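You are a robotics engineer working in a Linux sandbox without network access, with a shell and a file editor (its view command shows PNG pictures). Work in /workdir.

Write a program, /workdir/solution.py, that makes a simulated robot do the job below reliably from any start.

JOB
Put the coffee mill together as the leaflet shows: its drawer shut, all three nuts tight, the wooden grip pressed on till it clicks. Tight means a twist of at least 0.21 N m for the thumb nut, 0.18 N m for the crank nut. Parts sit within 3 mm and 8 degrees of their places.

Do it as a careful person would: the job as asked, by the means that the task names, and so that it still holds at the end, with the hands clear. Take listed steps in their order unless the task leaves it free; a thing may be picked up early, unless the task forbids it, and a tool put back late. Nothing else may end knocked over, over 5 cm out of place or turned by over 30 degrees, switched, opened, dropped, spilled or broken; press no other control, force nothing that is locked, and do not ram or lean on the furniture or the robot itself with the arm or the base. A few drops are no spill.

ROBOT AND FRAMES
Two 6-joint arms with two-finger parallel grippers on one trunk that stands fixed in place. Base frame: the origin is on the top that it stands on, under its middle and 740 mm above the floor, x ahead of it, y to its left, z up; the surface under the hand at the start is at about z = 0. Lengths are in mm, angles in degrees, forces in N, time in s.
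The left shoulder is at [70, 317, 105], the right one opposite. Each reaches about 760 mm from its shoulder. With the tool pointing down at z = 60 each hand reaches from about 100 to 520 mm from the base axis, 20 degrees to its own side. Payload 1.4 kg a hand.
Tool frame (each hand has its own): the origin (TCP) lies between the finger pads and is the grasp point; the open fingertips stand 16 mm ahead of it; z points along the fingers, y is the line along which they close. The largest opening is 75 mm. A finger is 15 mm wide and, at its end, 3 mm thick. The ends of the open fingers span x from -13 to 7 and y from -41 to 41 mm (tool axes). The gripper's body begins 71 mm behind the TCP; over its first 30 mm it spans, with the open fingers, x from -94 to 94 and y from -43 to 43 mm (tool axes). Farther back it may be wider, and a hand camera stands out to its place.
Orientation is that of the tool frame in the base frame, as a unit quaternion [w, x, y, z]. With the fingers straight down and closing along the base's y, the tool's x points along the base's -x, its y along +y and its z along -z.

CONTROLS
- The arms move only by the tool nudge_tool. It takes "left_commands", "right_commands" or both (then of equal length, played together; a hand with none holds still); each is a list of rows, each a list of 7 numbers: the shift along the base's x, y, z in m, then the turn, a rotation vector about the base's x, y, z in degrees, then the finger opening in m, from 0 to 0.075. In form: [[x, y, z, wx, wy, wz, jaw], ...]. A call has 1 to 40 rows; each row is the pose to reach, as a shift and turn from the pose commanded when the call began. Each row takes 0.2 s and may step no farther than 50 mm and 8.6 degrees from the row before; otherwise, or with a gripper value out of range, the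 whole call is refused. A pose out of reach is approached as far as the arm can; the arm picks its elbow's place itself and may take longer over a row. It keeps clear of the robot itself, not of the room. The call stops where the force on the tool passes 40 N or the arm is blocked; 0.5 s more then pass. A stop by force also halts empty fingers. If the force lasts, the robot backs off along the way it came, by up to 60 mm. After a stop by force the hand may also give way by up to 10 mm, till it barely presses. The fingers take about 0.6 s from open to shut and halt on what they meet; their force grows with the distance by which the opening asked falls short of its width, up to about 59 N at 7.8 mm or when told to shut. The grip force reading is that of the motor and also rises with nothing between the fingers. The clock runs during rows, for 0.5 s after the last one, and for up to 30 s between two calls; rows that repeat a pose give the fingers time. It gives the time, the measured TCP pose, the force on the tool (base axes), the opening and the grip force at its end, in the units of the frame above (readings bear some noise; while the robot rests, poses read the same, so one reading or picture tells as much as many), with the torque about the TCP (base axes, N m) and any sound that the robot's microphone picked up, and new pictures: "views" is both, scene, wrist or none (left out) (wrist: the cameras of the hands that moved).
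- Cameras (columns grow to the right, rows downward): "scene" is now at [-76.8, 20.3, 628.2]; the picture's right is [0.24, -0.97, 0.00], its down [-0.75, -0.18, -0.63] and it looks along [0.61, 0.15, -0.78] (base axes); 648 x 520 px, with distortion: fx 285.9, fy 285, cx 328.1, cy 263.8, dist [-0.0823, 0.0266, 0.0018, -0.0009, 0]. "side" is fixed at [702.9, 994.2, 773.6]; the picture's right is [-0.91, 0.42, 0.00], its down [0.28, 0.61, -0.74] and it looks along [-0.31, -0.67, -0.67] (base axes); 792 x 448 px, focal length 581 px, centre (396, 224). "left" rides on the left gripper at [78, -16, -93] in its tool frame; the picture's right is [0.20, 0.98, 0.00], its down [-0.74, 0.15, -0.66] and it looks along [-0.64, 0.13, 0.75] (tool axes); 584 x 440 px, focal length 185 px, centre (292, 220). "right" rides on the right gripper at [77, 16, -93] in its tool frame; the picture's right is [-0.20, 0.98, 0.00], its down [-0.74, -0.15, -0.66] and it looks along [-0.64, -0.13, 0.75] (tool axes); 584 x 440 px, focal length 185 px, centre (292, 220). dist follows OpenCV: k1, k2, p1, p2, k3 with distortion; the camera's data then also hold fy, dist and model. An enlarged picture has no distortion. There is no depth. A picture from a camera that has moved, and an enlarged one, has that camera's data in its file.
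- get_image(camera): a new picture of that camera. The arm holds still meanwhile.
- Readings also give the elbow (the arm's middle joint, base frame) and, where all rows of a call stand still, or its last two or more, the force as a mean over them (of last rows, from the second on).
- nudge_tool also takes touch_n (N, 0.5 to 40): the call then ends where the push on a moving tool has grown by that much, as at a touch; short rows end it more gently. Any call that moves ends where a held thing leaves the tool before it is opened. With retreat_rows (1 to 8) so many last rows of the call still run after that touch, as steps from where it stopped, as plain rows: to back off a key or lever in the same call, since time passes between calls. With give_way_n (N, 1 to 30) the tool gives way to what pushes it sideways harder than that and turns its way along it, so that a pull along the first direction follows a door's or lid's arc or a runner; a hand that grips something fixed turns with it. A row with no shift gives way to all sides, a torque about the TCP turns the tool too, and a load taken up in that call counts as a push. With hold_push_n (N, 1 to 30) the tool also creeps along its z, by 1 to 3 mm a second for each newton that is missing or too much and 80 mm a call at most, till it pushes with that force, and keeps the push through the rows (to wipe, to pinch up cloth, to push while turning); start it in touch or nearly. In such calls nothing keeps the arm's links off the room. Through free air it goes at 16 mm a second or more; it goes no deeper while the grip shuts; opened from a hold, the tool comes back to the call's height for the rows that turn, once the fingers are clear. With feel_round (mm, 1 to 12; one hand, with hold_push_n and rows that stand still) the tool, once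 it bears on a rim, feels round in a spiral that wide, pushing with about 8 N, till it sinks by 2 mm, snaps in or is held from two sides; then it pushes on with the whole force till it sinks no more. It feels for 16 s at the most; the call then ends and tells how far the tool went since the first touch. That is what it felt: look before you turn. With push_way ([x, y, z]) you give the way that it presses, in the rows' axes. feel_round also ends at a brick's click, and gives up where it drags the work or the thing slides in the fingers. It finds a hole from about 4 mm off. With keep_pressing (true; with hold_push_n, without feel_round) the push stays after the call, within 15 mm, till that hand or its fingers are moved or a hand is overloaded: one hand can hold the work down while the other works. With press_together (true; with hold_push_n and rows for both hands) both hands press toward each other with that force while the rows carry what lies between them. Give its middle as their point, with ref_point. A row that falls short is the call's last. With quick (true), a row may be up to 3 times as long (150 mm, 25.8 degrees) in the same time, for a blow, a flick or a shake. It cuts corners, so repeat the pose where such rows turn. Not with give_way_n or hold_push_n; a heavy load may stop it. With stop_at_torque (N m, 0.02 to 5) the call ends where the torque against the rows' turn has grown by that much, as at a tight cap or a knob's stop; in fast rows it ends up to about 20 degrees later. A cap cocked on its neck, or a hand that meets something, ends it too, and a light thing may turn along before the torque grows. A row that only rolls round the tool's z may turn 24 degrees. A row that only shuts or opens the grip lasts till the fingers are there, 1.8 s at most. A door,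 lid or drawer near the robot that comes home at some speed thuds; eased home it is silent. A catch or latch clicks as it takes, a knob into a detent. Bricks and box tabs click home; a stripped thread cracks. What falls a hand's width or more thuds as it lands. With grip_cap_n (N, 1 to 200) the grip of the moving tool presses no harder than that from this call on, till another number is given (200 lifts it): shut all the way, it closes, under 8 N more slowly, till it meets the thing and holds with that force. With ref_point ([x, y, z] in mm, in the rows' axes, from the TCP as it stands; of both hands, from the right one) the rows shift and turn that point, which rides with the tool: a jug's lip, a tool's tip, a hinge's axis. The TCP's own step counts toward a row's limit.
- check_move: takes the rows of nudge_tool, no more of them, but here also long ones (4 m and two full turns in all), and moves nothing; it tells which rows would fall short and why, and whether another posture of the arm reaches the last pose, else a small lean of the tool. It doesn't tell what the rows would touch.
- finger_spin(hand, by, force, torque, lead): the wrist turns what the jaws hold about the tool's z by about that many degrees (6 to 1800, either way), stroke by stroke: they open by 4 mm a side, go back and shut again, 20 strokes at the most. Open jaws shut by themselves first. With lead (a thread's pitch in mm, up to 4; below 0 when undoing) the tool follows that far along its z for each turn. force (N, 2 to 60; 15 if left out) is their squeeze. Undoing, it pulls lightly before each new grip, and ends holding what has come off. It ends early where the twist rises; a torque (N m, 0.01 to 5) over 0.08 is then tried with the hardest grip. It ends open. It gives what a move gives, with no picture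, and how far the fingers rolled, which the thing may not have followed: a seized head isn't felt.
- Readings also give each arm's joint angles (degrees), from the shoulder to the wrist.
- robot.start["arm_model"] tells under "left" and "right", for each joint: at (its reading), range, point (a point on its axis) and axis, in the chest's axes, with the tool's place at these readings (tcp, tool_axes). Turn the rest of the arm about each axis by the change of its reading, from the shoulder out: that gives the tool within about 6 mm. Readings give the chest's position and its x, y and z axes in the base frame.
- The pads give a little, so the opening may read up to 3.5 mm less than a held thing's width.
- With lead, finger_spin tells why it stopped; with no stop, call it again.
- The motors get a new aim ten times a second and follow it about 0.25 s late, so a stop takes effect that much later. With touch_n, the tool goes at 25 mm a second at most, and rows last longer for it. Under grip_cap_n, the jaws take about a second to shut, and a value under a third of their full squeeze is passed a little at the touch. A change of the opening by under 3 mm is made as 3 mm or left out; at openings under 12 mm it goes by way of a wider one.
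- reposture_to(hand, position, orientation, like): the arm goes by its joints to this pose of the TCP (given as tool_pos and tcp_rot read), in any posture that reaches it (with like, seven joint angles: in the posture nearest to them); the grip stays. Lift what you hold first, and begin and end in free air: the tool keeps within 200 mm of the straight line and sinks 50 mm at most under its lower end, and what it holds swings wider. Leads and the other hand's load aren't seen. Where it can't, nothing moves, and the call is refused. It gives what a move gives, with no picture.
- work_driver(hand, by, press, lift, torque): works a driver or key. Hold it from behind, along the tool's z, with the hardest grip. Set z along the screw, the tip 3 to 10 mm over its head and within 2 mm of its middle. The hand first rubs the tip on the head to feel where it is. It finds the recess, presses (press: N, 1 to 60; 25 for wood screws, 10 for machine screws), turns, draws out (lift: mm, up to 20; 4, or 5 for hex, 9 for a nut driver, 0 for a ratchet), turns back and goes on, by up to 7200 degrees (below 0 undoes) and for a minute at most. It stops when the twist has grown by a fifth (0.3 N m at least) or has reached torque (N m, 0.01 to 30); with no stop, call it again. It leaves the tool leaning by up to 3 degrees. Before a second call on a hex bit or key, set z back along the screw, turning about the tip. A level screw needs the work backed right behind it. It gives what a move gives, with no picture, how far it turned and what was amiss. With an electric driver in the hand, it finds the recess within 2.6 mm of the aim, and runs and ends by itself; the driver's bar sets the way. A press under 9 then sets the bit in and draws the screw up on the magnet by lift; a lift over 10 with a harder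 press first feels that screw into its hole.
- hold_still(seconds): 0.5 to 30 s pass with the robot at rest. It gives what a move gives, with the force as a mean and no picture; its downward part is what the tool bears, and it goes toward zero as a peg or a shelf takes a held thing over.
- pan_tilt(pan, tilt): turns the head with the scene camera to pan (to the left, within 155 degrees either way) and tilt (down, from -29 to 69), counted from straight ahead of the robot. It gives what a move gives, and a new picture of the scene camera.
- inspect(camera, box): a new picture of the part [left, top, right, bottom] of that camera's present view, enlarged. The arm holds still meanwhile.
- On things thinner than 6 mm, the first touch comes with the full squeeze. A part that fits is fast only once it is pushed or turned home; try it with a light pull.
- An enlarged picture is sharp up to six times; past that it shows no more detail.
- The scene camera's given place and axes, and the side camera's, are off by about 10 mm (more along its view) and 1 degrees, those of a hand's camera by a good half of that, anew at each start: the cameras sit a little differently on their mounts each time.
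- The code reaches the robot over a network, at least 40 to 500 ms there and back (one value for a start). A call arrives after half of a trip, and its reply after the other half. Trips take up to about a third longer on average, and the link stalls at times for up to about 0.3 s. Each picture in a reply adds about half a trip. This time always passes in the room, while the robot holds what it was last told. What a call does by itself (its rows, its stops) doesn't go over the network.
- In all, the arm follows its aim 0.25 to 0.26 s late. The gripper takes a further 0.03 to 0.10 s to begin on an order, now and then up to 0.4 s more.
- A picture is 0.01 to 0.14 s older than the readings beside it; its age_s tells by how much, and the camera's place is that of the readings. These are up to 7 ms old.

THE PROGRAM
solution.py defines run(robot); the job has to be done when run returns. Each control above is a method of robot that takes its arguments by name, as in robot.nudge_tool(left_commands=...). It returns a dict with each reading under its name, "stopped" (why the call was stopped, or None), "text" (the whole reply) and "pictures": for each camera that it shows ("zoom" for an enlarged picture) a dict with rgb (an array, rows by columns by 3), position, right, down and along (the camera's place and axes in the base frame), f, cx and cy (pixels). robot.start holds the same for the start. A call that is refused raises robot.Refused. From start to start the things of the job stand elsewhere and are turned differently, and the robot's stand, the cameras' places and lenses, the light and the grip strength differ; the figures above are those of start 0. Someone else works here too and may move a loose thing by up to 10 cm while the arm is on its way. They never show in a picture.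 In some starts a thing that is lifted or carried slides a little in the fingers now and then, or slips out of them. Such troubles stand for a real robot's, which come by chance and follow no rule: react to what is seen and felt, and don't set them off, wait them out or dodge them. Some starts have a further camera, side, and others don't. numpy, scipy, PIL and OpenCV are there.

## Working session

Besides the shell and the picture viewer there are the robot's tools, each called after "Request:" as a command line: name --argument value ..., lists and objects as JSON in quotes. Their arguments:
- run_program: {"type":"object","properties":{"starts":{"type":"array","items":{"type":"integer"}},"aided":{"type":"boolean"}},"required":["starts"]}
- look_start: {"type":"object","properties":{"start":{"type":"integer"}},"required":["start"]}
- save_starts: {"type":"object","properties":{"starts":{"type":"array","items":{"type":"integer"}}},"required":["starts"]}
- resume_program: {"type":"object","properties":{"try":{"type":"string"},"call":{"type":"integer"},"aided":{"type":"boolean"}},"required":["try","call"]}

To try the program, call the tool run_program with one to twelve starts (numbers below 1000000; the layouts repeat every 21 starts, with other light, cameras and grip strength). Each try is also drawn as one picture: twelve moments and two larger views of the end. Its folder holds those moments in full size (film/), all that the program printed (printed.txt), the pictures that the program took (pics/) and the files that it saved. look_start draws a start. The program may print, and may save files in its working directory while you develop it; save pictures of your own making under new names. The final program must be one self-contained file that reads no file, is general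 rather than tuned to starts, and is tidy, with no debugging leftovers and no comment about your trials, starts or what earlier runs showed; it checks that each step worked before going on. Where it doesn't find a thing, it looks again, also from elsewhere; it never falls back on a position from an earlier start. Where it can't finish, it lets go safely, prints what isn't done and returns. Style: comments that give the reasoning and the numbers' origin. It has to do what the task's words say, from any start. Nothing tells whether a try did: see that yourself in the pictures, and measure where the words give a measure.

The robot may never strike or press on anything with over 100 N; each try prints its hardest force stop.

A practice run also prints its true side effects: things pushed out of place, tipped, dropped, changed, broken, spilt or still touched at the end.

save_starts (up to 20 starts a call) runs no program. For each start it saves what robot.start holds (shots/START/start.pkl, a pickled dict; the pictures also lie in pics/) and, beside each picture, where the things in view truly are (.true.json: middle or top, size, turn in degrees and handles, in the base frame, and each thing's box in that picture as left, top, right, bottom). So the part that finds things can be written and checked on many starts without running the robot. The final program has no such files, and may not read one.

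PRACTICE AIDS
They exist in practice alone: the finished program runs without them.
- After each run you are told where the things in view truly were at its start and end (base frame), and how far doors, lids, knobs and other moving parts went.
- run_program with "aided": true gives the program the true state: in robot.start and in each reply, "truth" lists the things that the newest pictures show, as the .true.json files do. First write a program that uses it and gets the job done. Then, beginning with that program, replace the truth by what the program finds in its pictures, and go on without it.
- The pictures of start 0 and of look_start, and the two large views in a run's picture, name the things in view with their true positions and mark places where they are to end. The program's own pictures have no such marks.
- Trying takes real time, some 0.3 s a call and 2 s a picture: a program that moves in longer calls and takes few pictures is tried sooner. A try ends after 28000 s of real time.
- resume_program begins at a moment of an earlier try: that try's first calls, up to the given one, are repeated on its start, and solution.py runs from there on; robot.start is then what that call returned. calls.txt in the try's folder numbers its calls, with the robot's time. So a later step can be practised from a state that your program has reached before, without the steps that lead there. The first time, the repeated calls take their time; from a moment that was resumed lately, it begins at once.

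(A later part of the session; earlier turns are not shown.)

```bash
cd /workdir && cat src/c_parts.py src/d_wcolour.py
```

```text
# --------------------------------------------------------------------------------------
# The mill's parts. Sizes were measured by fitting these meshes to enlarged pictures.
# A part's frame lies at the bottom of its bore, z up. For keeping clear of it, a part is a
# few upright blocks: (x, y, half length, half width, rounding, bottom, top).
# --------------------------------------------------------------------------------------

CASE_TOP, HEX_FLOOR, STUD_OUT, STUD_TOP = 89.0, 81.0, 60.0, 109.0
SPINDLE_FOOT, SPINDLE_LENGTH, SQUARE_TOP = 65.0, 141.0, 128.0
SPINDLE_IN_BLOCK, CRANK_THROW = 10.0, 70.0


def post(radius, low, high, x=0.0, y=0.0):
    return x, y, 0, 0, radius, low, high


def slab(x0, x1, y0, y1, low, high, rounding=0.0):
    return (x0 + x1) / 2, (y0 + y1) / 2, (x1 - x0) / 2 - rounding, (y1 - y0) / 2 - rounding, rounding, low, high


def ring(radius, height, paint):
    """Its edges are chamfered, so they show 0.65 mm inside its true height."""
    return lathe([(radius, 0.65), (radius, height - 0.65), (4.8, height - 0.65), (4.8, 0.65)], paint)


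def stadium(x0, x1, radius):
    return np.array([vec(x, 0) + radius * along(a + turn)[:2] for x, turn in ((x1, 0), (x0, 180))
                     for a in np.linspace(-90, 90, 13)])


def case_mesh():
    plate = rounded(156, 120, 6)
    recess = polygon(37.1, 6, 6)[[0, 1, 1, 1, 1, 2, 2, 2, 2, 3, 3, 4, 4, 4, 4, 5, 5, 5, 5, 0]] + plate * 1e-5
    stud = lathe([(3.9, CASE_TOP), (3.9, STUD_TOP - 1), (2.9, STUD_TOP)], "steel", False, 24)
    return join([cuboid(-75.5, 75.5, -79.7, 63.7, 0, 14, "plinth"),
                 cuboid(-65.8, -30.3, -54.9, 54.9, 14, 54, "walnut"), cuboid(30.3, 65.8, -54.9, 54.9, 14, 54, "walnut"),
                 cuboid(-30.3, 30.3, 45, 54.9, 14, 54, "walnut"),
                 cuboid(-65.8, 65.8, -54.9, 54.9, 54, 79, "walnut"), cuboid(-25, 25, -55.4, -54.9, 64.8, 75.3, "label"),
                 loft([level(plate, 81.2), level(plate, CASE_TOP), level(recess, CASE_TOP), level(recess, 79)], "walnut", True),
                 lathe([(7.9, 81), (7.9, 81.2), (4.25, 81.2), (4.25, 81)], "steel"),
                 stud.at(flat(STUD_OUT, 0)), stud.at(flat(-STUD_OUT, 0))])


def drawer_mesh():
    outer = np.array([(-27.5, 0), (27.5, 0), (27.5, 96), (-27.5, 96)])
    inner = np.array([(-24.1, 3.8), (24.1, 3.8), (24.1, 92.6), (-24.1, 92.6)])
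    knob = lathe([(7.45, 0), (9.55, 19.5), (6, 22.5)], "brass", False, 24)
    return join([loft([level(outer, 0), level(outer, 35.4), level(inner, 35.4), level(inner, 4.9)], "beech"),
                 cuboid(-35, 35, -7.5, 0, 0, 43.6, "beech"), knob.at(pose((0, -7.5, 23.8), rx(90)))])


def hopper_mesh():
    cup = lathe([(28.9, 0), (28.9, 5.2), (25.1, 5.2), (28.1, 22), (29, 58.3), (25.5, 58.3), (23.5, 20), (20, 0)], "red")
    lug = prism(stadium(20, STUD_OUT, 14.9), 0, 5.2, "red") + lathe([(4.9, 5.2), (4.9, 5.21)], "red", False).at(flat(STUD_OUT, 0))
    return join([cup, lug, lug.at(flat(0, 0, 180))])


def crank_mesh():
    hub = circle(11.9, 32)
    hole = polygon(7.2, 4, 32, 45)[np.arange(32) - 4]
    pin = lathe([(10.9, 0), (10.9, 10), (4, 10), (4, 28)], ["iron", "iron", "steel"], False)
    return join([loft([level(hub, 0), level(hub, 13.6), level(hole, 13.6), level(hole, 0)], "iron", True),
                 cuboid(9.6, CRANK_THROW - 8.4, -7, 7, 0, 10, "iron"), pin.at(flat(CRANK_THROW, 0))])


def spindle_mesh():
    return join([lathe([(4, 0), (4, 14), (8, 14), (8, 18)], "steel", False, 24),
                 prism(polygon(6, 4, 4, 45), 18, SQUARE_TOP, "steel"),
                 lathe([(3, SQUARE_TOP), (3, SPINDLE_LENGTH - 0.8), (2.2, SPINDLE_LENGTH)], "steel", False, 24)])


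def leaflet_mesh():
    """An A3 board that leans back on a prop."""
    return cuboid(-210, 210, 0, 2, 0, 300, "paper").at(pose(R=rx(-30)))


class Kind:
    """A sort of part. `period` is the turn after which it looks the same, 0 if it is round. A knurled
    part is pictured with a `margin` around it, so that its ridges stay within a pixel of its round mesh."""

    def __init__(self, name, mesh, blocks=None, period=0, margin=0):
        self.name, self.mesh, self.period, self.margin = name, mesh, period, margin
        low, high = mesh.points.min(0), mesh.points.max(0)
        self.middle, self.height = (low + high) / 2, high[2]
        self.radius = float(np.linalg.norm(mesh.points[:, :2] - self.middle[:2], axis=1).max())
        self.blocks = np.array(blocks or [post(self.radius, 0, self.height)], float)
        # Its main paint, and the area that this shows from above and a little aside.
        facing = np.maximum(mesh.normals @ unit((0.3, -0.3, 1)), 0) * mesh.areas * (mesh.paints != "mirror")
        self.paint_area, self.paint = max((facing[mesh.paints == paint].sum(), str(paint)) for paint in set(mesh.paints))
        self.stances = [np.eye(4)]


CASE = Kind("mill case", case_mesh(), [slab(-76, 76, -80, 64, 0, 14), slab(-66, 66, -55, 55, 14, 81),
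                                       slab(-78, 78, -60, 60, 81, CASE_TOP, 6),
                                       post(4, CASE_TOP, STUD_TOP, STUD_OUT), post(4, CASE_TOP, STUD_TOP, -STUD_OUT)], 360)
LEAFLET = Kind("leaflet", leaflet_mesh(), [slab(-215, 215, 14 * k - 3, 200, 0, 27 * (k + 1)) for k in range(10)], 360)
BLOCK = Kind("spindle's block", prism(rounded(60.2, 60.2, 2, 3), 0, 25.5, "beech"), [slab(-30, 30, -30, 30, 0, 26)], 90)
DRAWER = Kind("drawer", drawer_mesh(), [slab(-27.5, -24, 0, 96, 0, 36), slab(24, 27.5, 0, 96, 0, 36), slab(-27.5, 27.5, 92, 96, 0, 36),
                                        slab(-27.5, 27.5, 0, 96, 0, 5), slab(-35, 35, -7.6, 0, 0, 44), slab(-9.4, 9.4, -30, -7, 14, 33.3)], 360)
BURR = Kind("outer burr", loft([level(polygon(35.4, 6), 0), level(polygon(35.4, 6), 21), level(circle(13.9), 21),
                                level(circle(14.1), 0)], ["mirror", "steel", "mirror", "steel"], True), period=60)
SPINDLE = Kind("spindle", spindle_mesh(), [post(8, 14, 18), post(4, 0, SQUARE_TOP), post(3, SQUARE_TOP, SPINDLE_LENGTH)], 90)
WASHER = Kind("thrust washer", ring(9.5, 8, "bronze"))
CONE = Kind("cone burr", lathe([(11.9, 0), (11.8, 9), (8, 22), (4.65, 22), (4.65, 0)], ["mirror", "mirror", "steel", "mirror", "steel"]))
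SLEEVE = Kind("sleeve", ring(9, 27, "white"))
HOPPER = Kind("hopper", hopper_mesh(), [post(29, 0, 58.5), slab(-75, 75, -15, 15, 0, 5.2, 15)], 180)
THUMB_NUT = Kind("thumb nut", lathe([(8, 0), (8, 4.8), (14.4, 4.8), (14.4, 13.8), (4.4, 13.8), (4.4, 0)], ["brass"] + ["black"] * 5), margin=50)
COVER = Kind("hopper cover", lathe([(23.7, 0), (23.7, 7), (29, 7), (29, 16), (4.8, 16), (4.8, 0)], "black"))
GRIND_RING = Kind("grind ring", ring(18.5, 12, "brass"))
LOCK_RING = Kind("lock ring", ring(13, 8, "blue"))
CRANK = Kind("crank arm", crank_mesh(), [post(12, 0, 14), slab(0, CRANK_THROW, -7, 7, 0, 10),
                                         post(11, 0, 10, CRANK_THROW), post(4, 10, 28, CRANK_THROW)], 360)
CRANK_NUT = Kind("crank nut", lathe([(13.7, 0.5), (13.7, 13), (13, 14.3), (10.2, 17.3), (7, 19.1), (2, 20)], ["mirror"] + ["steel"] * 4, False), margin=60)
GRIP = Kind("wooden grip", lathe([(4, 10), (4.5, 0), (12, 0), (12, 20.1), (13.9, 26), (12.9, 33), (6.8, 38)], ["black"] + ["beech"] * 2 + ["oak"] * 3, False))
CRANK_HUB = lathe([(11.9, 0), (11.9, 13.6)], "iron", False)
SPINDLE_END = lathe([(3, SPINDLE_FOOT + SQUARE_TOP), (3, SPINDLE_FOOT + SPINDLE_LENGTH - 0.8), (2.2, SPINDLE_FOOT + SPINDLE_LENGTH)], "steel", False, 24)
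GRIP.stances = [pose((0, 0, 12), ry(85.5))]

# --------------------------------------------------------------------------------------
# The hand, in the tool frame. A finger is a plate that widens and thickens toward its root.
# Its sections were fitted to the hand camera's pictures: z; the front edge's x at the inner and
# outer face; the back edge's x; how far the inner face stands back; the thickness.
# --------------------------------------------------------------------------------------

FINGER = np.array([(-60, 11.8, 7.2, -88, 3.5, 26), (-50, 11.8, 7.2, -63.8, 2.95, 21.7), (-28, 11.9, 7.4, -44, 1.75, 12.5),
                   (-11.9, 8, 5.7, -29.7, 0.75, 7.55), (2.4, 10.5, 5.7, -17.3, 0.1, 5), (15.3, 5.4, 5.4, -5.5, 0.1, 2.85)])
FINGER_TIP = vec(0, 0, 15.3)
TIP_CORNERS = np.array([(x, y, FINGER_TIP[2]) for x in (-5.5, 5.4) for y in (-2.9, 2.9)])       # of the shut fingers


def finger_mesh(gap):
    """Both fingers at an opening. They are matt black, so only their outline shows."""
    loops = np.array([[(inner, back_off, z), (outer, thick, z), (back, back_off + 3.1 - 0.1 * z, z), (back, back_off, z)]
                      for z, inner, outer, back, back_off, thick in FINGER])
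    one = loft(loops + (0, gap / 2, 0), "black")
    both = one + Mesh(one.points * (1, -1, 1), one.faces[:, ::-1], one.paints)
    both.creased[:] = False
    return both


# --------------------------------------------------------------------------------------
# Colour. Light and colour cast differ from camera to camera, so a pixel's tint (log red/green,
# log blue/green, log green) is counted from the table's. Each paint is the box of tints that
# its faces were measured to have.
# --------------------------------------------------------------------------------------

DARK = ((0.07, 0.07, -1.6), (0.15, 0.15, -0.45))
PALE_WOOD = ((0.20, -0.27, -0.8), (0.40, -0.12, 0.4))
YELLOW = ((0.10, -0.60, -0.8), (0.38, -0.25, 0.7))
PAINTS = {"table": ((-0.02, -0.03, -1.0), (0.035, 0.035, 0.5)),
          "black": DARK, "iron": DARK, "plinth": DARK,
          "steel": ((0.07, 0.07, -0.3), (0.14, 0.14, 0.6)),
          "mirror": ((-0.02, -0.02, -1.0), (0.045, 0.045, -0.25)),      # bright steel mirrors the table in its sides
          "white": ((0.065, -0.02, -0.5), (0.14, 0.06, 0.6)),
          "beech": PALE_WOOD, "oak": PALE_WOOD,
          "brass": YELLOW, "bronze": YELLOW,
          "walnut": ((0.22, -0.14, -1.4), (0.45, 0.03, -0.25)),
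          "red": ((0.50, -0.02, -1.7), (1.20, 0.15, -0.4)),
          "blue": ((-0.40, 0.30, -0.9), (-0.05, 0.80, 0.3))}
TINT_BLUR = vec(0.03, 0.03, 0.15)


def tints(view):
    logs = np.log(cv2.GaussianBlur(view.rgb.astype(np.float32), (0, 0), 1.0) + 6)
    return np.dstack([logs[..., 0] - logs[..., 1], logs[..., 2] - logs[..., 1], logs[..., 1]])


def table_tint(view):
    """The table is the greenest of the picture's common tints."""
    tint = tints(view)[::4, ::4].reshape(-1, 3)
    counts, reds, blues = np.histogram2d(tint[:, 0], tint[:, 1], 100, [[-0.5, 0.5], [-0.6, 0.4]])
    counts = ndimage.gaussian_filter(counts, 1.5)
    peaks = np.argwhere((counts == ndimage.maximum_filter(counts, 7)) & (counts > 0.06 * counts.max()))
    red, blue = peaks[peaks.sum(1).argmin()]
    return np.median(tint[np.abs(tint[:, :2] - (reds[red], blues[blue]) - 0.005).max(1) < 0.03], 0)


def fill(mask, view, points, faces=None, grow=0.0):
    """Mark where a mesh, or else the hull of some points, shows in a view, `grow` mm wider."""
    local = view.local(points)
    ahead = local[:, 2] > 15
    if ahead.sum() < 3:
        return
    at = np.round(np.clip(view.pixels(local), -5000, 5000)).astype(np.int32)
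    width = int(min(2 * grow * view.f / np.median(local[ahead, 2]), 200))
    for corners in [cv2.convexHull(at[ahead])] if faces is None else at[faces[ahead[faces].all(1)]]:
        cv2.fillConvexPoly(mask, corners, 1)
        if width > 1:
            cv2.polylines(mask, [corners], True, 1, width)


class Colours:
    """What the pixels of a view look like. Those of `covered` tell nothing, since the robot or a
    known thing shows there; those of `beyond` lie past the table's edge."""

    def __init__(self, view, table):
        self.view, self.tint, self._likeness = view, tints(view) - table, {}
        # The table is brighter in some places than in others.
        sample = self.tint[::6, ::6].reshape(-1, 3)
        self.tint[..., 2] -= np.median(np.r_[np.zeros(300), sample[np.abs(sample[:, :2]).max(1) < 0.04, 2]])
        self.covered, self.beyond = view.blind.copy(), np.ones_like(view.blind)
        green = cv2.findNonZero(cv2.morphologyEx((self.like("table") > 0.7).astype(np.uint8), cv2.MORPH_OPEN, np.ones((7, 7))))
        self.table_hull = np.zeros((0, 2), np.int32) if green is None else cv2.convexHull(green)[:, 0]
        if len(self.table_hull):
            cv2.fillConvexPoly(self.beyond, self.table_hull, 0)

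    def like(self, paint):
        if PAINTS[paint] not in self._likeness:
            low, high = np.array(PAINTS[paint], np.float32)
            out = np.maximum(np.maximum(low - self.tint, self.tint - high), 0) / TINT_BLUR.astype(np.float32)
            self._likeness[PAINTS[paint]] = np.exp(-0.5 * np.einsum("ijk,ijk->ij", out, out))
        return self._likeness[PAINTS[paint]]

    def blobs(self, keen=False, least=50.0):
        """Patches of over `least` square mm that are neither table nor known, as pixels; largest first.
        From afar, bright steel has the table's tint; a `keen` look takes any light or dark speck as well."""
        strange = self.like("table") < 0.4
        if keen:
            light = np.clip(self.tint[..., 2] * 50 + 128, 0, 255).astype(np.uint8)
            strange |= cv2.absdiff(light, cv2.medianBlur(light, 21)) > 14
        strange = (strange & (self.covered == 0) & (self.beyond == 0)).astype(np.uint8)
        count, labels, stats, middles = cv2.connectedComponentsWithStats(cv2.morphologyEx(strange, cv2.MORPH_OPEN, np.ones((2, 2))))
        areas = stats[:, 4] * (self.view.local(self.view.on_level(middles, 0))[:, 2] / self.view.f) ** 2
        return [np.argwhere(labels == k)[:, ::-1] for k in 1 + np.argsort(-areas[1:]) if areas[k] > least]

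    def area(self, paint, blob):
        """The square mm of a blob that show a paint."""
        depth = self.view.local(self.view.on_level(blob.mean(0), 0))[2]
        return self.like(paint)[blob[:, 1], blob[:, 0]].sum() * (depth / self.view.f) ** 2

    def agreement(self, mesh, T, shifts=((0, 0),)):
        """How well a mesh's paints show where it is drawn, with bare table around it: up to 1, for
        each of these shifts in pixels. Also the share of it that is in sight."""
        view = self.view
        points, paints, _ = patches(view, mesh, T, count=70)
        known = np.isin(paints, list(PAINTS))
        inner, paints = view.project(apply(T, points[known])), paints[known]
        hull = cv2.convexHull(np.clip(view.project(apply(T, mesh.points)), -5000, 5000).astype(np.float32))[:, 0]
        if len(inner) < 5 or len(hull) < 3:
            return np.zeros(len(shifts)), np.zeros(len(shifts))
        ends = np.cumsum(np.linalg.norm(hull - np.roll(hull, 1, 0), axis=1))
        outer = np.column_stack([np.interp(np.arange(32) / 32 * ends[-1], ends, hull[:, k], period=ends[-1]) for k in (0, 1)])
        away = outer - outer.mean(0)
        lengths = np.linalg.norm(away, axis=1, keepdims=True) + 1e-9
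        outer += away / lengths * (2 + 0.12 * lengths.mean())

        def looked_up(at):
            spots = np.round(at + np.asarray(shifts)[:, None]).astype(int)
            x, y = np.clip(spots, 0, view.size.astype(int) - 1).transpose(2, 0, 1)
            return x, y, view.inside(spots, 0) & (self.covered[y, x] == 0)

        x, y, open_ = looked_up(inner)
        own = np.zeros(x.shape)
        for paint in set(paints):
            own[:, paints == paint] = self.like(paint)[y[:, paints == paint], x[:, paints == paint]]
        inside = ((1.3 * own - 0.3 - 0.4 * self.like("table")[y, x] * (paints != "mirror")) * open_).sum(1) / (open_.sum(1) + 0.05 * len(inner))
        shown = open_.mean(1)
        x, y, open_ = looked_up(outer)
        open_ &= self.beyond[y, x] == 0
        main = max(sorted(set(paints)), key=lambda paint: (paint != "mirror") * (paints == paint).sum())
        outside = ((self.like("table")[y, x] - self.like(main)[y, x]) * open_).sum(1) / (open_.sum(1) + 3)
        return 0.6 * inside + 0.45 * outside, shown

    def guess(self, kind, stance, blob):
        """The best poses of a thing on this blob by its colours: (agreement, pose), best first."""
        view, middle = self.view, apply(stance, kind.middle) * (1, 1, 0)
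        centre = view.on_level(blob.mean(0), 0)
        size = kind.radius * view.f / view.local(centre)[2]
        stride = max(size / 6, 1.5)
        spots = np.unique(np.round(blob[::int(stride)] / stride), axis=0) * stride
        spots = np.unique(np.vstack([spots + stride * vec(i, j) for i in (-2, 0, 2) for j in (-2, 0, 2)]), axis=0)
        spots = spots[::len(spots) // 3000 + 1]
        period = kind.period if abs(stance[2, 2]) > 0.9 else 360
        found = []
        for yaw in range(0, period or 1, 15):
            at = centre
            # The perspective changes over a large blob, so the mesh is drawn again where it did best.
            for _ in range(2):
                T = flat(*at[:2], yaw) @ pose(-middle) @ stance
                score, shown = self.agreement(kind.mesh, T, spots - view.project(at))
                score *= np.clip(shown / 0.6, 0, 1)
                before, at = at, view.on_level(spots[score.argmax()], 0)
                if norm(at - before) < 25:
                    break
            found.append((float(score.max()), shifted(T, at - before)))
        found.sort(key=lambda pair: -pair[0])
        return [(score, T) for k, (score, T) in enumerate(found)
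                if all(abs(wrap(rotvec(T @ inv(P))[2], period or 1)) > 20 for _, P in found[:k])]

    def straight_feet(self, length):
        """Poses of boards that face the camera: where the table ends on a straight line of this length."""
        view, bare = self.view, (self.like("table") > 0.5).astype(np.uint8)
        inner = cv2.erode(1 - self.beyond, np.ones((9, 9))) & (1 - self.covered)
        ends = cv2.dilate(bare, np.ones((3, 3))) & (1 - bare) & inner
        points = view.on_level(np.argwhere(ends)[:, ::-1], 0)
        points = points[np.linalg.norm(points, axis=1) < 1200]
        # Along a line, its edge counts for it, bare table against it, and what is covered neither way.
        support = np.where(cv2.dilate(ends, np.ones((3, 3))), 1, np.where(self.covered, 0.2, -bare.astype(float))).astype(np.float32)
        marks, window = np.arange(-1200, 1200, 10.0), round(length / 10)
        stencil = np.r_[-np.ones(3), np.ones(window), -np.ones(3)] / window
        found = []
        for yaw in range(0, 180, 2):
            counts, offsets = np.histogram(points @ along(yaw + 90), np.arange(-1200, 1200, 5))
            for k in np.argsort(-counts)[:3]:
                line = np.outer(marks, along(yaw)) + (offsets[k] + 2.5) * along(yaw + 90)
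                at = view.project(line)
                score = np.convolve(view.sample(at, support) * view.inside(at), stencil, "same")
                T = flat(*line[score.argmax(), :2], yaw)
                found.append((score.max(), T if T[:3, 1] @ (T[:3, 3] - view.camera[:3, 3]) > 0 else T @ flat(0, 0, 180)))
        kept = []
        for score, T in sorted(found, key=lambda pair: -pair[0]):
            if score > 0.35 and all(distance > 70 or angle > 15 for distance, angle in (apart(T, P) for P in kept)):
                kept.append(T)
        return kept[:5]
```

```bash
cd /workdir && cat src/i_survey.py
```

```text
# --------------------------------------------------------------------------------------
# Finding the things.
# --------------------------------------------------------------------------------------

WANTED = (LEAFLET, CASE, BLOCK, DRAWER, HOPPER, CRANK, COVER, BURR, GRIND_RING, GRIP, THUMB_NUT, THUMB_NUT,
          CRANK_NUT, LOCK_RING, CONE, SLEEVE, WASHER)


def parked(side, azimuth):
    """Drawn back and up, over everything but the leaflet."""
    return pose(ARM_FOOT[side] * (1, 1, 0) + 190 * along(azimuth) + 270 * Z, tool_rot(azimuth, 45))


class Survey(Bench):
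    def __init__(self, robot):
        super().__init__(robot)
        self.table = None           # the table's outline, as far as it has been seen
        self.refuted = []           # faint finds that a closer look didn't bear out

    def missing(self):
        kinds = list(WANTED)
        for thing in self.things:
            if thing.kind in kinds and not thing.unsure:
                kinds.remove(thing.kind)
        return kinds

    def surroundings(self):
        """The wall behind the leaflet, and a ceiling over whatever hasn't been found yet."""
        blocks = []
        missing = [kind for kind in self.missing() if kind is not LEAFLET]
        if missing:
            tallest = max(SPINDLE_IN_BLOCK + SPINDLE_LENGTH if kind is BLOCK else kind.height for kind in missing)
            blocks.append(placed_blocks([slab(-2000, 2000, -2000, 2000, 0, tallest)], np.eye(4)))
        if LEAFLET not in self.missing():
            T = self.the(LEAFLET).T
            edge = max(((self.table - T[:2, 3]) @ T[:2, 1]).max(), LEAFLET.blocks[0, 1] * 2)
            walls = [T @ pose((0, edge, 0))]
            # The leaflet may stand 7 degrees askew, so the table's far edge is heeded too. That is traced to within 20 mm.
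            for corner, side in zip(self.table, np.roll(self.table, -1, 0) - self.table):
                if norm(side) > 100 and abs(wrap(heading(side) + 180 - yaw_of(T))) < 25:
                    walls.append(flat(*corner, heading(side) + 180) @ pose((0, -20, 0)))
            blocks += [placed_blocks([slab(-2000, 2000, 0, 500, 0, 2000)], wall) for wall in walls]
        return blocks

    def on_table(self, points):
        """How far inside the table's outline these points lie."""
        sides = np.roll(self.table, -1, 0) - self.table
        inward = np.c_[-sides[:, 1], sides[:, 0]] / np.linalg.norm(sides, axis=1, keepdims=True)
        return ((np.atleast_2d(points)[:, None, :2] - self.table) * inward).sum(2).min(1)

    def trace_table(self, colours):
        rim = colours.view.on_level(colours.table_hull, 0)[:, :2]
        rim = np.vstack([rim] + ([] if self.table is None else [self.table]))
        self.table = cv2.convexHull(np.clip(rim, -2000, 2000).astype(np.float32))[:, 0].astype(float)

    def park(self, *arms, avoid=None):
        """Out of the scene camera's way, and clear of the balls to avoid: straight ahead, or as near to that as may be."""
        for arm in arms or self.arms.values():
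            room, outward = self.room(arm), np.sign(ARM_FOOT[arm.side][1])
            places = [parked(arm.side, outward * azimuth) for azimuth in (5, 18, 32, -10, 48, 65, 85, 105)]

            def clearance(T):
                if avoid is None:
                    return min(room.at(T, 75), 35)
                return min(room.at(T, 75), 35, least_gap(self.arm_balls(arm.side, solve_arm(arm.side, T), 75), avoid) - 25)

            # While the other arm has a thing in hand, this one stays where it is if it may.
            here = [T for T in places if apart(T, arm.T)[0] < 15 and arm.other.held]
            T = max(here + places, key=clearance)
            if apart(T, arm.T)[0] > 15:
                self.travel(arm, T)

    @staticmethod
    def lay(thing, view, fit):
        """Take a thing's place from a fit. A camera's aim is good to 0.15 degrees on the head and
        0.6 on a hand, which tells the more the flatter it looks across the table."""
        thing.lying = on_the_table(view, thing.kind, fit.T, thing.lying)
        sight = thing.middle - view.camera[:3, 3]
        thing.doubt = 2 + math.radians(0.15 if view.name == "scene" else 0.6) * (sight @ sight) / abs(sight[2])

    def identify(self, colours, blob, kinds, toppled=False):
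        """Which of these kinds shows on this blob, by its colours and then by its edges. Gives the thing or None."""
        view, guesses = colours.view, []
        for kind in set(kinds):
            if colours.area(kind.paint, blob) > 0.2 * kind.paint_area:
                for stance in kind.stances[:None if toppled else 1]:
                    guesses += [(score, kind, T) for score, T in colours.guess(kind, stance, blob)[:3] if score > 0.25]
        guesses.sort(key=lambda guess: -guess[0])
        best, found = 1.15, None
        for score, kind, T in guesses[:6]:
            if score < guesses[0][0] - 0.25:
                continue
            thing = Thing(kind, T, self)
            slide = 1.5 + kind.radius / 15
            prior = self.bearings.doubt(view, thing.placed, thing.middle) * 0.25 + spread((slide, slide, 0.3), (0.2, 0.2, 6))
            fit = locate(view, kind.mesh, T, prior, thing.middle, self.others_than(near=thing.middle),
                         (0, -6, 6) if kind.radius > 40 and T[2, 2] > 0.9 else (0,), 3)
            score, shown = colours.agreement(kind.mesh, fit.T)
            self.note(kind, fit, score, shown)
            if fit.cover > 0.35 and score[0] > 0.4 and shown[0] > 0.35 and fit.cover + score[0] > best:
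                self.lay(thing, view, fit)
                best, found = fit.cover + score[0], thing
                # The corner of a half hidden thing can pass for a small one with a merit of up to 1.3.
                thing.faint = best < 1.38 or shown[0] < 0.8
                refuted = any(other.kind is kind and norm(other.middle - thing.middle) < 15 for other in self.refuted)
                if thing.faint and refuted or shown[0] < (0.45 if best > 1.45 else 0.65):
                    found = None
        return found

    def find_leaflet(self, colours):
        """It is too like the wall to be told by its colour, so its foot is looked for."""
        view, best, found = colours.view, 1.2, None
        bare = colours.like("table")
        for T in colours.straight_feet(420):
            fit = locate(view, LEAFLET.mesh, T, spread((12, 5, 8), (0.6, 0.6, 2), T), tries=3)
            # The fit may catch on the printed frame, so it only tells the place along the foot's line.
            T = shifted(T, T[:3, 0] * (T[:3, 0] @ (on_the_table(view, LEAFLET, fit.T, T) - T)[:3, 3]))
            # A strip of table lies before its foot; behind the board none shows.
            front, face = (view.project(apply(T, [(x, y, z) for x in range(-200, 201, 10) for y, z in rows]))
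                           for rows in ([(-20, 0)], [(10, 17), (35, 60), (70, 120), (130, 225)]))
            free = view.sample(front, 1 - colours.covered) * view.inside(front)
            score = (view.sample(front, bare) * free).sum() / (free.sum() + 3) - 3 * view.sample(face, bare).mean()
            self.note(LEAFLET, fit, [score], [free.mean()])
            if fit.cover > 0.45 and fit.cover + score > best:
                best, found = fit.cover + score, Thing(LEAFLET, T, self)
        if found:
            self.things.append(found)
            self.cover(colours, found)

    def note(self, *a):
        pass

    def adopt(self, thing):
        self.things.append(thing)
        if thing.kind is CASE:
            self.bearings.forget_case(thing.lying, 20, 3)
        if thing.kind is BLOCK and not any(other.kind is SPINDLE for other in self.things):
            self.things.append(Thing(SPINDLE, shifted(thing.T, SPINDLE_IN_BLOCK * Z), self))

    def search(self, name, kinds=WANTED, toppled=False, keen=False):
        """Look for the missing ones of these kinds with a camera. Gives the wide picture's colours."""
        wide = self.colours(self.look(name))
        if name == "scene":
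            self.trace_table(wide)
        if LEAFLET in kinds and LEAFLET in self.missing():
            self.find_leaflet(wide)
        tried = []
        while True:
            wanted = [kind for kind in self.missing() if kind in kinds and kind is not LEAFLET]
            blobs = [(blob, wide.view.on_level(blob.mean(0), 0)) for blob in wide.blobs(keen)] if wanted else []
            blobs = [(blob, p) for blob, p in blobs if all(norm(p - before) > 12 for before in tried)
                     and min(norm(p - foot) for foot in ARM_FOOT.values()) < 900 and norm(p - wide.view.camera[:3, 3]) < wide.view.f * 4.5
                     and (any(wide.area(kind.paint, blob) > 0.1 * kind.paint_area for kind in wanted)
                          or keen and len(blob) < 200 and all(norm((p - thing.middle)[:2]) > thing.kind.radius + 20 for thing in self.things))]
            if not blobs or len(tried) > 40:
                return wide
            blob, p = blobs[0]
            tried.append(p)
            close = self.colours(self.look(name, wide.view.on_level(blob, 10), 25))
            for blob in close.blobs():
                # What touches the picture's edge gets a picture of its own.
                mine = close.view.inside(blob, 12).all() or norm(close.view.on_level(blob.mean(0), 0) - p) < 40
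                while mine and len(blob) > 30:
                    thing = self.identify(close, blob, [kind for kind in wanted if kind in self.missing()], toppled)
                    if not thing:
                        break
                    self.adopt(thing)
                    self.cover(wide, thing)
                    self.cover(close, thing)
                    blob = blob[close.covered[blob[:, 1], blob[:, 0]] == 0]

    def viewpoints(self, arm, target, distances):
        """Tool poses from which the hand camera sees a point above its fingers, nearest first."""
        room, eye = self.room(arm), self.bearings.mount(arm.side)[:3, 3]
        bearing = heading(target - ARM_FOOT[arm.side])
        for distance in distances:
            found = []
            for swing, down, skew in itertools.product((0, -35, 35, -70, 70), (30, 42, 54, 66, 78), (0, -25, 25)):
                R = tool_rot(bearing + swing + skew, 80 - down)
                T = pose(target - distance * rz(bearing + swing) @ ry(down)[:, 0] - R @ eye, R)
                if slack(arm.side, T) > 5 and room.at(T, 75) > 22:
                    ray = np.linspace(apply(T, eye), target, 40)[:-3]
                    if gaps_to(room.solids, np.c_[ray, np.zeros(len(ray))]).min() > 5:
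                        found.append(T)
            if found:
                yield found

    def calibrate(self, arm, count=5):
        """Sight the case from postures as unlike each other as may be."""
        target = apply(self.the(CASE).T, (0, 0, 92))
        rings = self.viewpoints(arm, target, (210, 270, 340, 420, 510, 610, 720))
        poses = [T for ring_ in itertools.islice(rings, 2) for T in ring_]
        joints = np.array([solve_arm(arm.side, T) for T in poses]).reshape(-1, 6) * (1, 1, 1, 1, 1, 0.6)
        done, unlike = 0, -np.abs(joints - np.median(joints, 0)).sum(1) if poses else []
        for attempt in range(min(len(poses), count + 4)):
            k = int(np.argmax(unlike))
            distances = np.linalg.norm(joints - joints[k], axis=1)
            unlike = np.minimum(unlike, distances) if attempt else distances
            try:
                self.travel(arm, poses[k])
            except Trouble:
                continue
            done += self.sight_case(arm.side) is not None
            if done == count:
                break
        if done < 2:
            raise Trouble(f"the {arm.side} hand's camera can't make out the case")

    def go_and_see(self, target, distances):
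        """Bring a hand camera to where it sees a point, steeply and from near by. Gives that arm, or None."""
        options = [(norm(T[:3, 3] - target) + 200 * abs(T[2, 2] + 0.9), arm, T) for arm in self.arms.values()
                   if not arm.held for T in next(self.viewpoints(arm, target, distances), [])]
        for _, arm, T in sorted(options, key=lambda option: option[0])[:3]:
            try:
                self.travel(arm, T)
                return arm
            except Trouble:
                continue
        return None

    def find_all(self, toppled=False):
        """Search till nothing is missing: with the scene camera, then with the hands behind whatever hid the table from it."""
        ticks = np.arange(-900, 900, 25.0)
        cells = np.array([(x, y, 8) for x in ticks for y in ticks])
        reach = np.min([np.linalg.norm(cells - foot, axis=1) for foot in ARM_FOOT.values()], 0)
        cells = cells[(reach < 800) & (reach > 65) & (self.on_table(cells) > 10)]
        cells = cells[gaps_to(self.room(self.arms["left"]).solids, np.c_[cells, np.full(len(cells), 8)]).min(1) > 0]
        # The parts were laid out around the case, so the cells near it are the likeliest.
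        unseen = np.exp(-np.linalg.norm(cells - self.the(CASE).middle, axis=1) / 250)

        def sweep(name, keen=False):
            wide = self.search(name, toppled=toppled, keen=keen)
            at = wide.view.project(cells)
            near = wide.view.inside(at) & (wide.view.local(cells)[:, 2] > 20) & (np.linalg.norm(wide.view.local(cells), axis=1) < wide.view.f * 4)
            # A blob that wasn't recognised stays worth another look.
            unseen[near] *= 1 - 0.9 * wide.view.sample(at[near], wide.like("table") * (1 - wide.covered))

        sweep("scene")
        for _ in range(30):
            glimpsed = next((thing for thing in self.things if (thing.faint or thing.doubt > 9) and (thing.loose or thing.kind is BLOCK)), None)
            if glimpsed:
                arm = self.confirm(glimpsed)
            elif self.missing():
                nearness = np.exp(-(np.linalg.norm(cells[:, None] - cells, axis=2) / 50) ** 2).astype(np.float32)
                k = int(np.argmax(unseen * (nearness @ unseen)))
                unseen *= 1 - 0.6 * nearness[k]
                arm = self.go_and_see(cells[k], (260, 340, 430, 530))
            else:
                return
            # An arm hides other things from the scene camera when it is out than when it is parked.
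            for name in (arm.side, "scene") if arm else ():
                if self.missing():
                    sweep(name, keen=not glimpsed)
            if arm and self.missing():
                self.park(arm)
                sweep("scene")
        if self.missing():
            raise Trouble("not found: " + ", ".join(kind.name for kind in self.missing()))

    def confirm(self, thing):
        """Take a closer look at what was seen faintly or from afar. Gives the arm that looked, or None."""
        arm = self.go_and_see(thing.middle, (220, 280, 340))
        seen = arm and self.sight_loose(thing, arm.side)
        if seen:
            self.lay(thing, *seen)
            if thing.kind is BLOCK and self.the(SPINDLE).in_block:
                self.the(SPINDLE).lying = shifted(thing.T, SPINDLE_IN_BLOCK * Z)
        elif arm and thing.faint:
            self.refuted.append(thing)
            self.forget(thing)
        thing.faint, thing.doubt = False, min(thing.doubt, 9)
        return arm

    def forget(self, thing):
        """The spindle is found by its block, so the two are forgotten together."""
        pair = (BLOCK, SPINDLE) if thing.kind in (BLOCK, SPINDLE) and self.the(SPINDLE).in_block else ()
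        self.things = [other for other in self.things if other is not thing and other.kind not in pair]

    def find_case(self, name):
        """Sight the case, which may have been nudged or even moved."""
        for shift, turn, least in ((0.3, 0.2, 0.45), (4, 3, 0.5), (35, 10, 0.55)):
            before = self.bearings.P.copy()
            self.bearings.loosen_case(shift, turn)
            if self.sight_case(name, least):
                return True
            self.bearings.P = before
        return False

    def check_things(self):
        """Someone else works here too: see that no bare table shows where a thing was, and find what has gone."""
        view = self.look("scene")
        bare = Colours(view, self.table_tints["scene"]).like("table")
        for thing in [thing for thing in self.things if thing.loose or thing.kind in (CASE, BLOCK)]:
            points, paints, shown = patches(view, thing.kind.mesh, thing.T, self.others_than(thing, near=thing.middle), 80)
            at = view.project(apply(thing.T, points[shown & (paints != "mirror")]))
            at = at[view.sample(at, view.blind) == 0]
            if len(at) < 12 or view.sample(at, bare).mean() < (0.1 if thing.kind is CASE else 0.25 if thing.kind.radius > 25 else 0.5):
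                continue
            if thing.kind is CASE:
                self.find_case("scene")
                continue
            seen = thing.loose and self.sight_loose(thing, "scene")
            if seen:
                self.lay(thing, *seen)
            else:
                self.forget(thing)
        if self.missing():
            self.search("scene", toppled=True)
        if self.missing() or any(thing.faint for thing in self.things if thing.loose):
            self.park()
            self.find_all(toppled=True)

    def look_round(self, kind, *others):
        """Find one big thing, if need be with the head turned; others are taken along."""
        pan, tilt = self.robot.start["head pan, tilt"]
        self.search("scene", (kind, *others))
        for aside, up in ((20, 8), (-20, 8), (45, 0), (-45, 0), (0, 20)):
            if kind in self.missing():
                self.turn_head(pan + aside, tilt - up)
                self.search("scene", (kind,))
                self.turn_head(pan, tilt)
        if kind in self.missing():
            raise Trouble(f"the {kind.name} isn't in sight")

    def survey(self):
        for arm in self.arms.values():
            if not self.things and arm.T[2, 3] < 240:
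                arm.line(shifted(arm.T, 20 * Z))
                arm.follow([arm.true_q, solve_arm(arm.side, parked(arm.side, arm.q[0]))], rest=1)
            for jaw in (45, 75):
                arm.grip(jaw)
                self.sight_fingers(arm)
        self.look_round(LEAFLET, CASE)
        self.park()
        self.look_round(CASE, BLOCK)
        self.sight_case("scene")
        for arm in sorted(self.arms.values(), key=lambda arm: norm(ARM_FOOT[arm.side] - self.the(CASE).middle)):
            self.calibrate(arm)
            self.park(arm)
        # The scene camera's place is better known now, so what it saw is looked at anew.
        self.sight_case("scene")
        leaflet = self.the(LEAFLET)
        self.things, self.table, self.refuted = [self.the(CASE)], None, []
        self.search("scene", (LEAFLET,))
        if LEAFLET in self.missing():
            self.things.append(leaflet)
        self.find_all()
```

```bash
cd /workdir && cat src/j_grasps.py
```

```text
# --------------------------------------------------------------------------------------
# How each part can be gripped, and how it goes on.
# --------------------------------------------------------------------------------------

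class Grasp:
    """The tool's pose in a part's frame, the width between the pads, and how much it is disliked."""

    def __init__(self, width, tool, cost=0.0, opening=None):
        self.width, self.tool, self.cost = width, tool, cost
        self.opening = min(75.0, width + 16) if opening is None else opening


def pinch(width, low, depth, lean, facing=0.0, point=(0, 0), cost=0.0):
    """The fingertips go down to `low`; the pads bear on `depth` mm above that, over `point`."""
    R = tool_rot(facing, lean)
    # The pad's middle line runs 19 degrees off the tool's z, and the tip is 11 mm wide.
    beyond = min(depth / 2 * math.tan(math.radians(lean - 19)), 10)
    tip = vec(*point, low + 5.5 * abs(math.sin(math.radians(lean)))) + beyond * along(facing)
    return Grasp(width, pose(tip - R @ FINGER_TIP, R), cost + max(-lean, 0) / 10 + max(lean - 45, 0) / 10)


def pinch_at(width, point, lean, facing=0.0, cost=0.0):
    """A point is taken in the middle of the pads, 7 mm from their tips."""
    R = tool_rot(facing, lean)
    return Grasp(width, pose(point - R @ (-2, 0, FINGER_TIP[2] - 7), R), cost)


def clear_of(kind, grasps, play=2):
    """The grasps in which nothing but the pads touches the part."""
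    blocks = placed_blocks(kind.blocks, np.eye(4))

    def clear(grasp, gap):
        balls = hand_balls(gap, vec(78, 0, -93))
        return gaps_to(blocks, np.c_[apply(grasp.tool, balls[:, :3]), balls[:, 3]]).min() > 0.3

    return [grasp for grasp in grasps if clear(grasp, grasp.width + play) and clear(grasp, grasp.opening)]


# Above the spindle the arm needs a lean of 35 or more. Past 48 the camera meets the table,
# unless the fingertips stay higher. Much lean also reaches farthest; leaning back reaches nearest.
LEANS = (-33, -20, 0, 15, 28, 35, 41, 47)
ROUND = range(0, 360, 15)
GRASPS = {kind: [pinch(*numbers, lean) for lean in LEANS] for kind, numbers in (
    (WASHER, (19, 1.5, 6)), (CONE, (24, 1.5, 4)), (SLEEVE, (18, 8, 14)), (THUMB_NUT, (28.8, 5, 8)), (COVER, (58, 8.5, 7)),
    (GRIND_RING, (37, 2, 9)), (LOCK_RING, (26, 1.5, 6)), (CRANK_NUT, (27.4, 4, 10)), (BURR, (35.4, 10, 10)))}
GRASPS[COVER].append(pinch(58, 10, 4, 50, cost=2))
GRASPS[BURR].append(pinch(35.4, 13, 6, 51, cost=2))
GRASPS[SPINDLE] = clear_of(SPINDLE, [pinch(6, low, 25, lean, cost=abs(lean - 35) / 10) for low in (52, 72) for lean in (-10, 10, 25, 40, 55, 70)], 3)
GRASPS[HOPPER] = clear_of(HOPPER, [pinch(57, low, depth, lean, facing, cost=cost) for facing in range(0, 180, 15) for low, depth, leans, cost in (
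    (25, 20, (15, 35, 45, 54), 0), (35, 20, (0, 45, 59), 1), (46, 9, (64,), 3)) for lean in leans])
GRASPS[CRANK] = clear_of(CRANK, [pinch(14, 1.5, 8, lean, facing, (32, 0)) for facing in (0, 180) for lean in LEANS]
                         + [pinch(23.8, 2.5, 10, lean, facing, cost=3) for facing in ROUND for lean in (0, 35, 46)]
                         + [pinch(8, 13, 12, lean, facing, (CRANK_THROW, 0), 9) for facing in ROUND for lean in (20, 50)])
# The grip lies on its side, so the lean on the mill is that on the table and 85 more.
GRASPS[GRIP] = ([pinch_at(24, (0, 0, 10), lean) for lean in (55, 65, 75, 85, 100, 115, 130)]
                + [pinch_at(24, (0, 0, 10), -lean, 180) for lean in (50, 65, 80, 95, 115)])
# The drawer goes in held across its box or, less firmly, by its front: 7.5 mm thick, and 11.3 below the box's rim.
GRASPS[DRAWER] = clear_of(DRAWER, [pinch(55, 18, 15, lean, facing, (0, y), y / 10) for lean in (-20, 0, 20, 35, 45, 52)
                                   for facing in (90, 270) for y in (14, 24, 34, 46)]
                          + [pinch(9.5, 37, 6, lean, facing, (0, -3.8), 6) for lean in (-15, 0, 15, 30, 45, 57) for facing in (0, 180)])
# Grasps that only serve to put a part elsewhere: the drawer by whichever end is in reach, the grip by its ends.
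SHIFTS = {DRAWER: clear_of(DRAWER, [pinch(55, 24, 10, lean, facing, (0, y), 7) for lean in (45, 55) for facing in (90, 270) for y in (60, 82)]
                           + [pinch(width, low, 7, lean, facing + turn, point, 12) for lean in (45, 55) for turn in (0, 180) for width, low, facing, point in (
                               (9.5, 34, 0, (-22, -2.5)), (9.5, 34, 0, (22, -2.5)), (3.4, 26, 0, (0, 94.3)), (18.5, 19, 90, (0, -24)))]),
          GRIP: [Grasp(38, inv(GRIP.stances[0]) @ pinch(38, 7, 12, lean, facing, (19, 0)).tool, 8, 50) for lean in LEANS for facing in (90, 270)]}
# It is shut by the knob: pinched, or else pushed with the side of the shut fingers.
DRAWER_SHUTS = (clear_of(DRAWER, [pinch(18.5, 19, 8, lean, facing, (0, -24)) for lean in (-25, -12, 0, 15, 40, 52) for facing in (90, 270)])
                + [Grasp(0, pinch(0, 17, 10, lean, facing, (0, -33.5)).tool, 6, 0) for lean in (-15, 0, 20, 35, 48) for facing in (0, 180)])
# The case can't be lifted. It is slid, pinched between the burr's recess and the top's edge.
CASE_GRASPS = [pinch(41.2, 82.5, 6, lean, facing, (0, y)) for lean in (-15, 0, 15, 30, 42, 52) for facing in (0, 180) for y in (-39.2, 39.2)]
# In the crank's frame: holding its pin, turning it by the grip, and squeezing the grip on against its underside.
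PIN_GRASPS = [pinch_at(8, (CRANK_THROW, 0, 23), lean, facing) for lean in (50, 70, 90) for facing in ROUND]
KNOB_GRASPS = [pinch_at(27, (CRANK_THROW, 0, 34), lean, facing) for lean in (50, 70, 90) for facing in ROUND]
SQUEEZES = [Grasp(48, pose((CRANK_THROW, 0, 26), tool_rot(facing, 90) @ rz(roll)) @ pose((3, 0, -3)), opening=75) for facing in ROUND for roll in (-90, 90)]
# Holes by which a thing out of reach can be raked in: their middles and radii.
HOOKS = {kind: [((0, 0, kind.height), 4.8)] for kind in (WASHER, THUMB_NUT, COVER, GRIND_RING, LOCK_RING)}
HOOKS.update({BURR: [((0, 0, BURR.height), 13.9)], CRANK: [((0, 0, 13.6), 4)], HOPPER: [((x, 0, 5.2), 4.9) for x in (-STUD_OUT, STUD_OUT)],
              DRAWER: [((0, y, 35.4), 20) for y in (24, 48, 72)]})


def askew_grasps(kind):
    """A last resort for putting a part elsewhere: each grasp, turned a little about its pads in every
    way. The lower finger is lifted off the table, and the higher one must still bear on the part."""
    stance, grasps = kind.stances[0], []
    for grasp, tilt, lean, turn in itertools.product(GRASPS[kind] + SHIFTS.get(kind, []), (0, -6, 6, -12, 12), (0, -6, 6), (0, 7)):
        T = stance @ grasp.tool
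        T = turned(T, tilt * np.cross(T[:3, 1], Z) + lean * T[:3, 1] + turn * Z, apply(T, FINGER_TIP))
        lowest, slope = apply(T, TIP_CORNERS * (1, 0, 1))[:, 2].min(), abs(T[2, 1])
        lift = max(1.2 + slope * (grasp.width / 2 + 8) - lowest, 0)
        if lowest + lift + slope * grasp.width / 2 < apply(stance, kind.mesh.points)[:, 2].max() - 3:
            grasps.append(Grasp(grasp.width, inv(stance) @ shifted(T, lift * Z), grasp.cost + (abs(tilt) + abs(lean)) / 6, grasp.width + 10))
    return clear_of(kind, grasps) if len(kind.blocks) > 1 else grasps


def likes(kind, T=None):
    """The turns about its own axis that leave a part as it was; none count while it lies on its side."""
    lying = T is not None and 45 < tilt_of(T) < 135
    return [pose(R=rz(turn)) for turn in ([0] if lying else range(0, 360, kind.period or 15))]


def backed_off(T, distance):
    """The pose from which the tool comes in: between straight above and straight behind."""
    return shifted(T, distance * unit(2 * Z - T[:3, 2]))


class Fitting:
    """How a part goes on; all heights are those of its bottom. It ends at `seat`, may catch at the
    `gates` unless it is within `capture` mm, and is let go at `release`. Where its turn matters,
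    a miss is also answered with the `twists`."""

    def __init__(self, seat, gates, capture, release=None, twists=(0,), hover=None):
        self.seat, self.gates, self.capture, self.twists = seat, gates, capture, twists
        self.release = seat if release is None else release
        self.hover = gates[0] + 12 if hover is None else hover


SPINDLE_TOP, SQUARE_END = SPINDLE_FOOT + SPINDLE_LENGTH, SPINDLE_FOOT + SQUARE_TOP
DRAWER_SEAT = pose((0, -54.9, 14))
# The first three rings slide the last of their way, since the hand can't follow them down the spindle.
FITTINGS = {BURR: Fitting(HEX_FLOOR, [CASE_TOP], 1.3, twists=(0, 0, 3, -3)),
            SPINDLE: Fitting(SPINDLE_FOOT, [HEX_FLOOR], 1.3, hover=114),
            WASHER: Fitting(85, [SPINDLE_TOP, SQUARE_END], 3, 140),
            CONE: Fitting(93, [SPINDLE_TOP, SQUARE_END], 3, 140),
            SLEEVE: Fitting(115, [SPINDLE_TOP, SQUARE_END], 3, 162),
            HOPPER: Fitting(CASE_TOP, [STUD_TOP], 1.6, twists=(0, 0, 1.5, -1.5), hover=SPINDLE_TOP + 8),
            THUMB_NUT: Fitting(94.6, [STUD_TOP], 1.5, 102.3),
            COVER: Fitting(142, [SPINDLE_TOP, SQUARE_END, 147.3], 2.5),
            GRIND_RING: Fitting(158, [SPINDLE_TOP, SQUARE_END], 3, 159.5),
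            LOCK_RING: Fitting(170, [SPINDLE_TOP, SQUARE_END], 3, 171.5),
            CRANK: Fitting(178, [SPINDLE_TOP, SQUARE_END], 1.2, twists=(0, 0, 14, -14, 30, -30)),
            CRANK_NUT: Fitting(191.4, [SPINDLE_TOP], 1.5, 198),
            GRIP: Fitting(188, [206], 1.4, 194)}


def seat_of(kind, crank=0.0, stud=0.0):
    """A part's place in the case's frame, when the crank points that way."""
    if kind is DRAWER:
        return DRAWER_SEAT
    T = flat(stud, 0, crank if kind in (CRANK, GRIP) else 0, FITTINGS[kind].seat)
    return T @ pose((CRANK_THROW, 0, 0)) if kind is GRIP else T


def mill_blocks(C, before, crank=0.0):
    """The case at C with the parts that go on before this one. The thumb nuts hide beside the hopper."""
    kinds = itertools.takewhile(lambda kind: kind is not before, [DRAWER, *FITTINGS])
    return [placed_blocks(CASE.blocks, C)] + [placed_blocks(kind.blocks, C @ seat_of(kind, crank)) for kind in kinds if kind is not THUMB_NUT]
```

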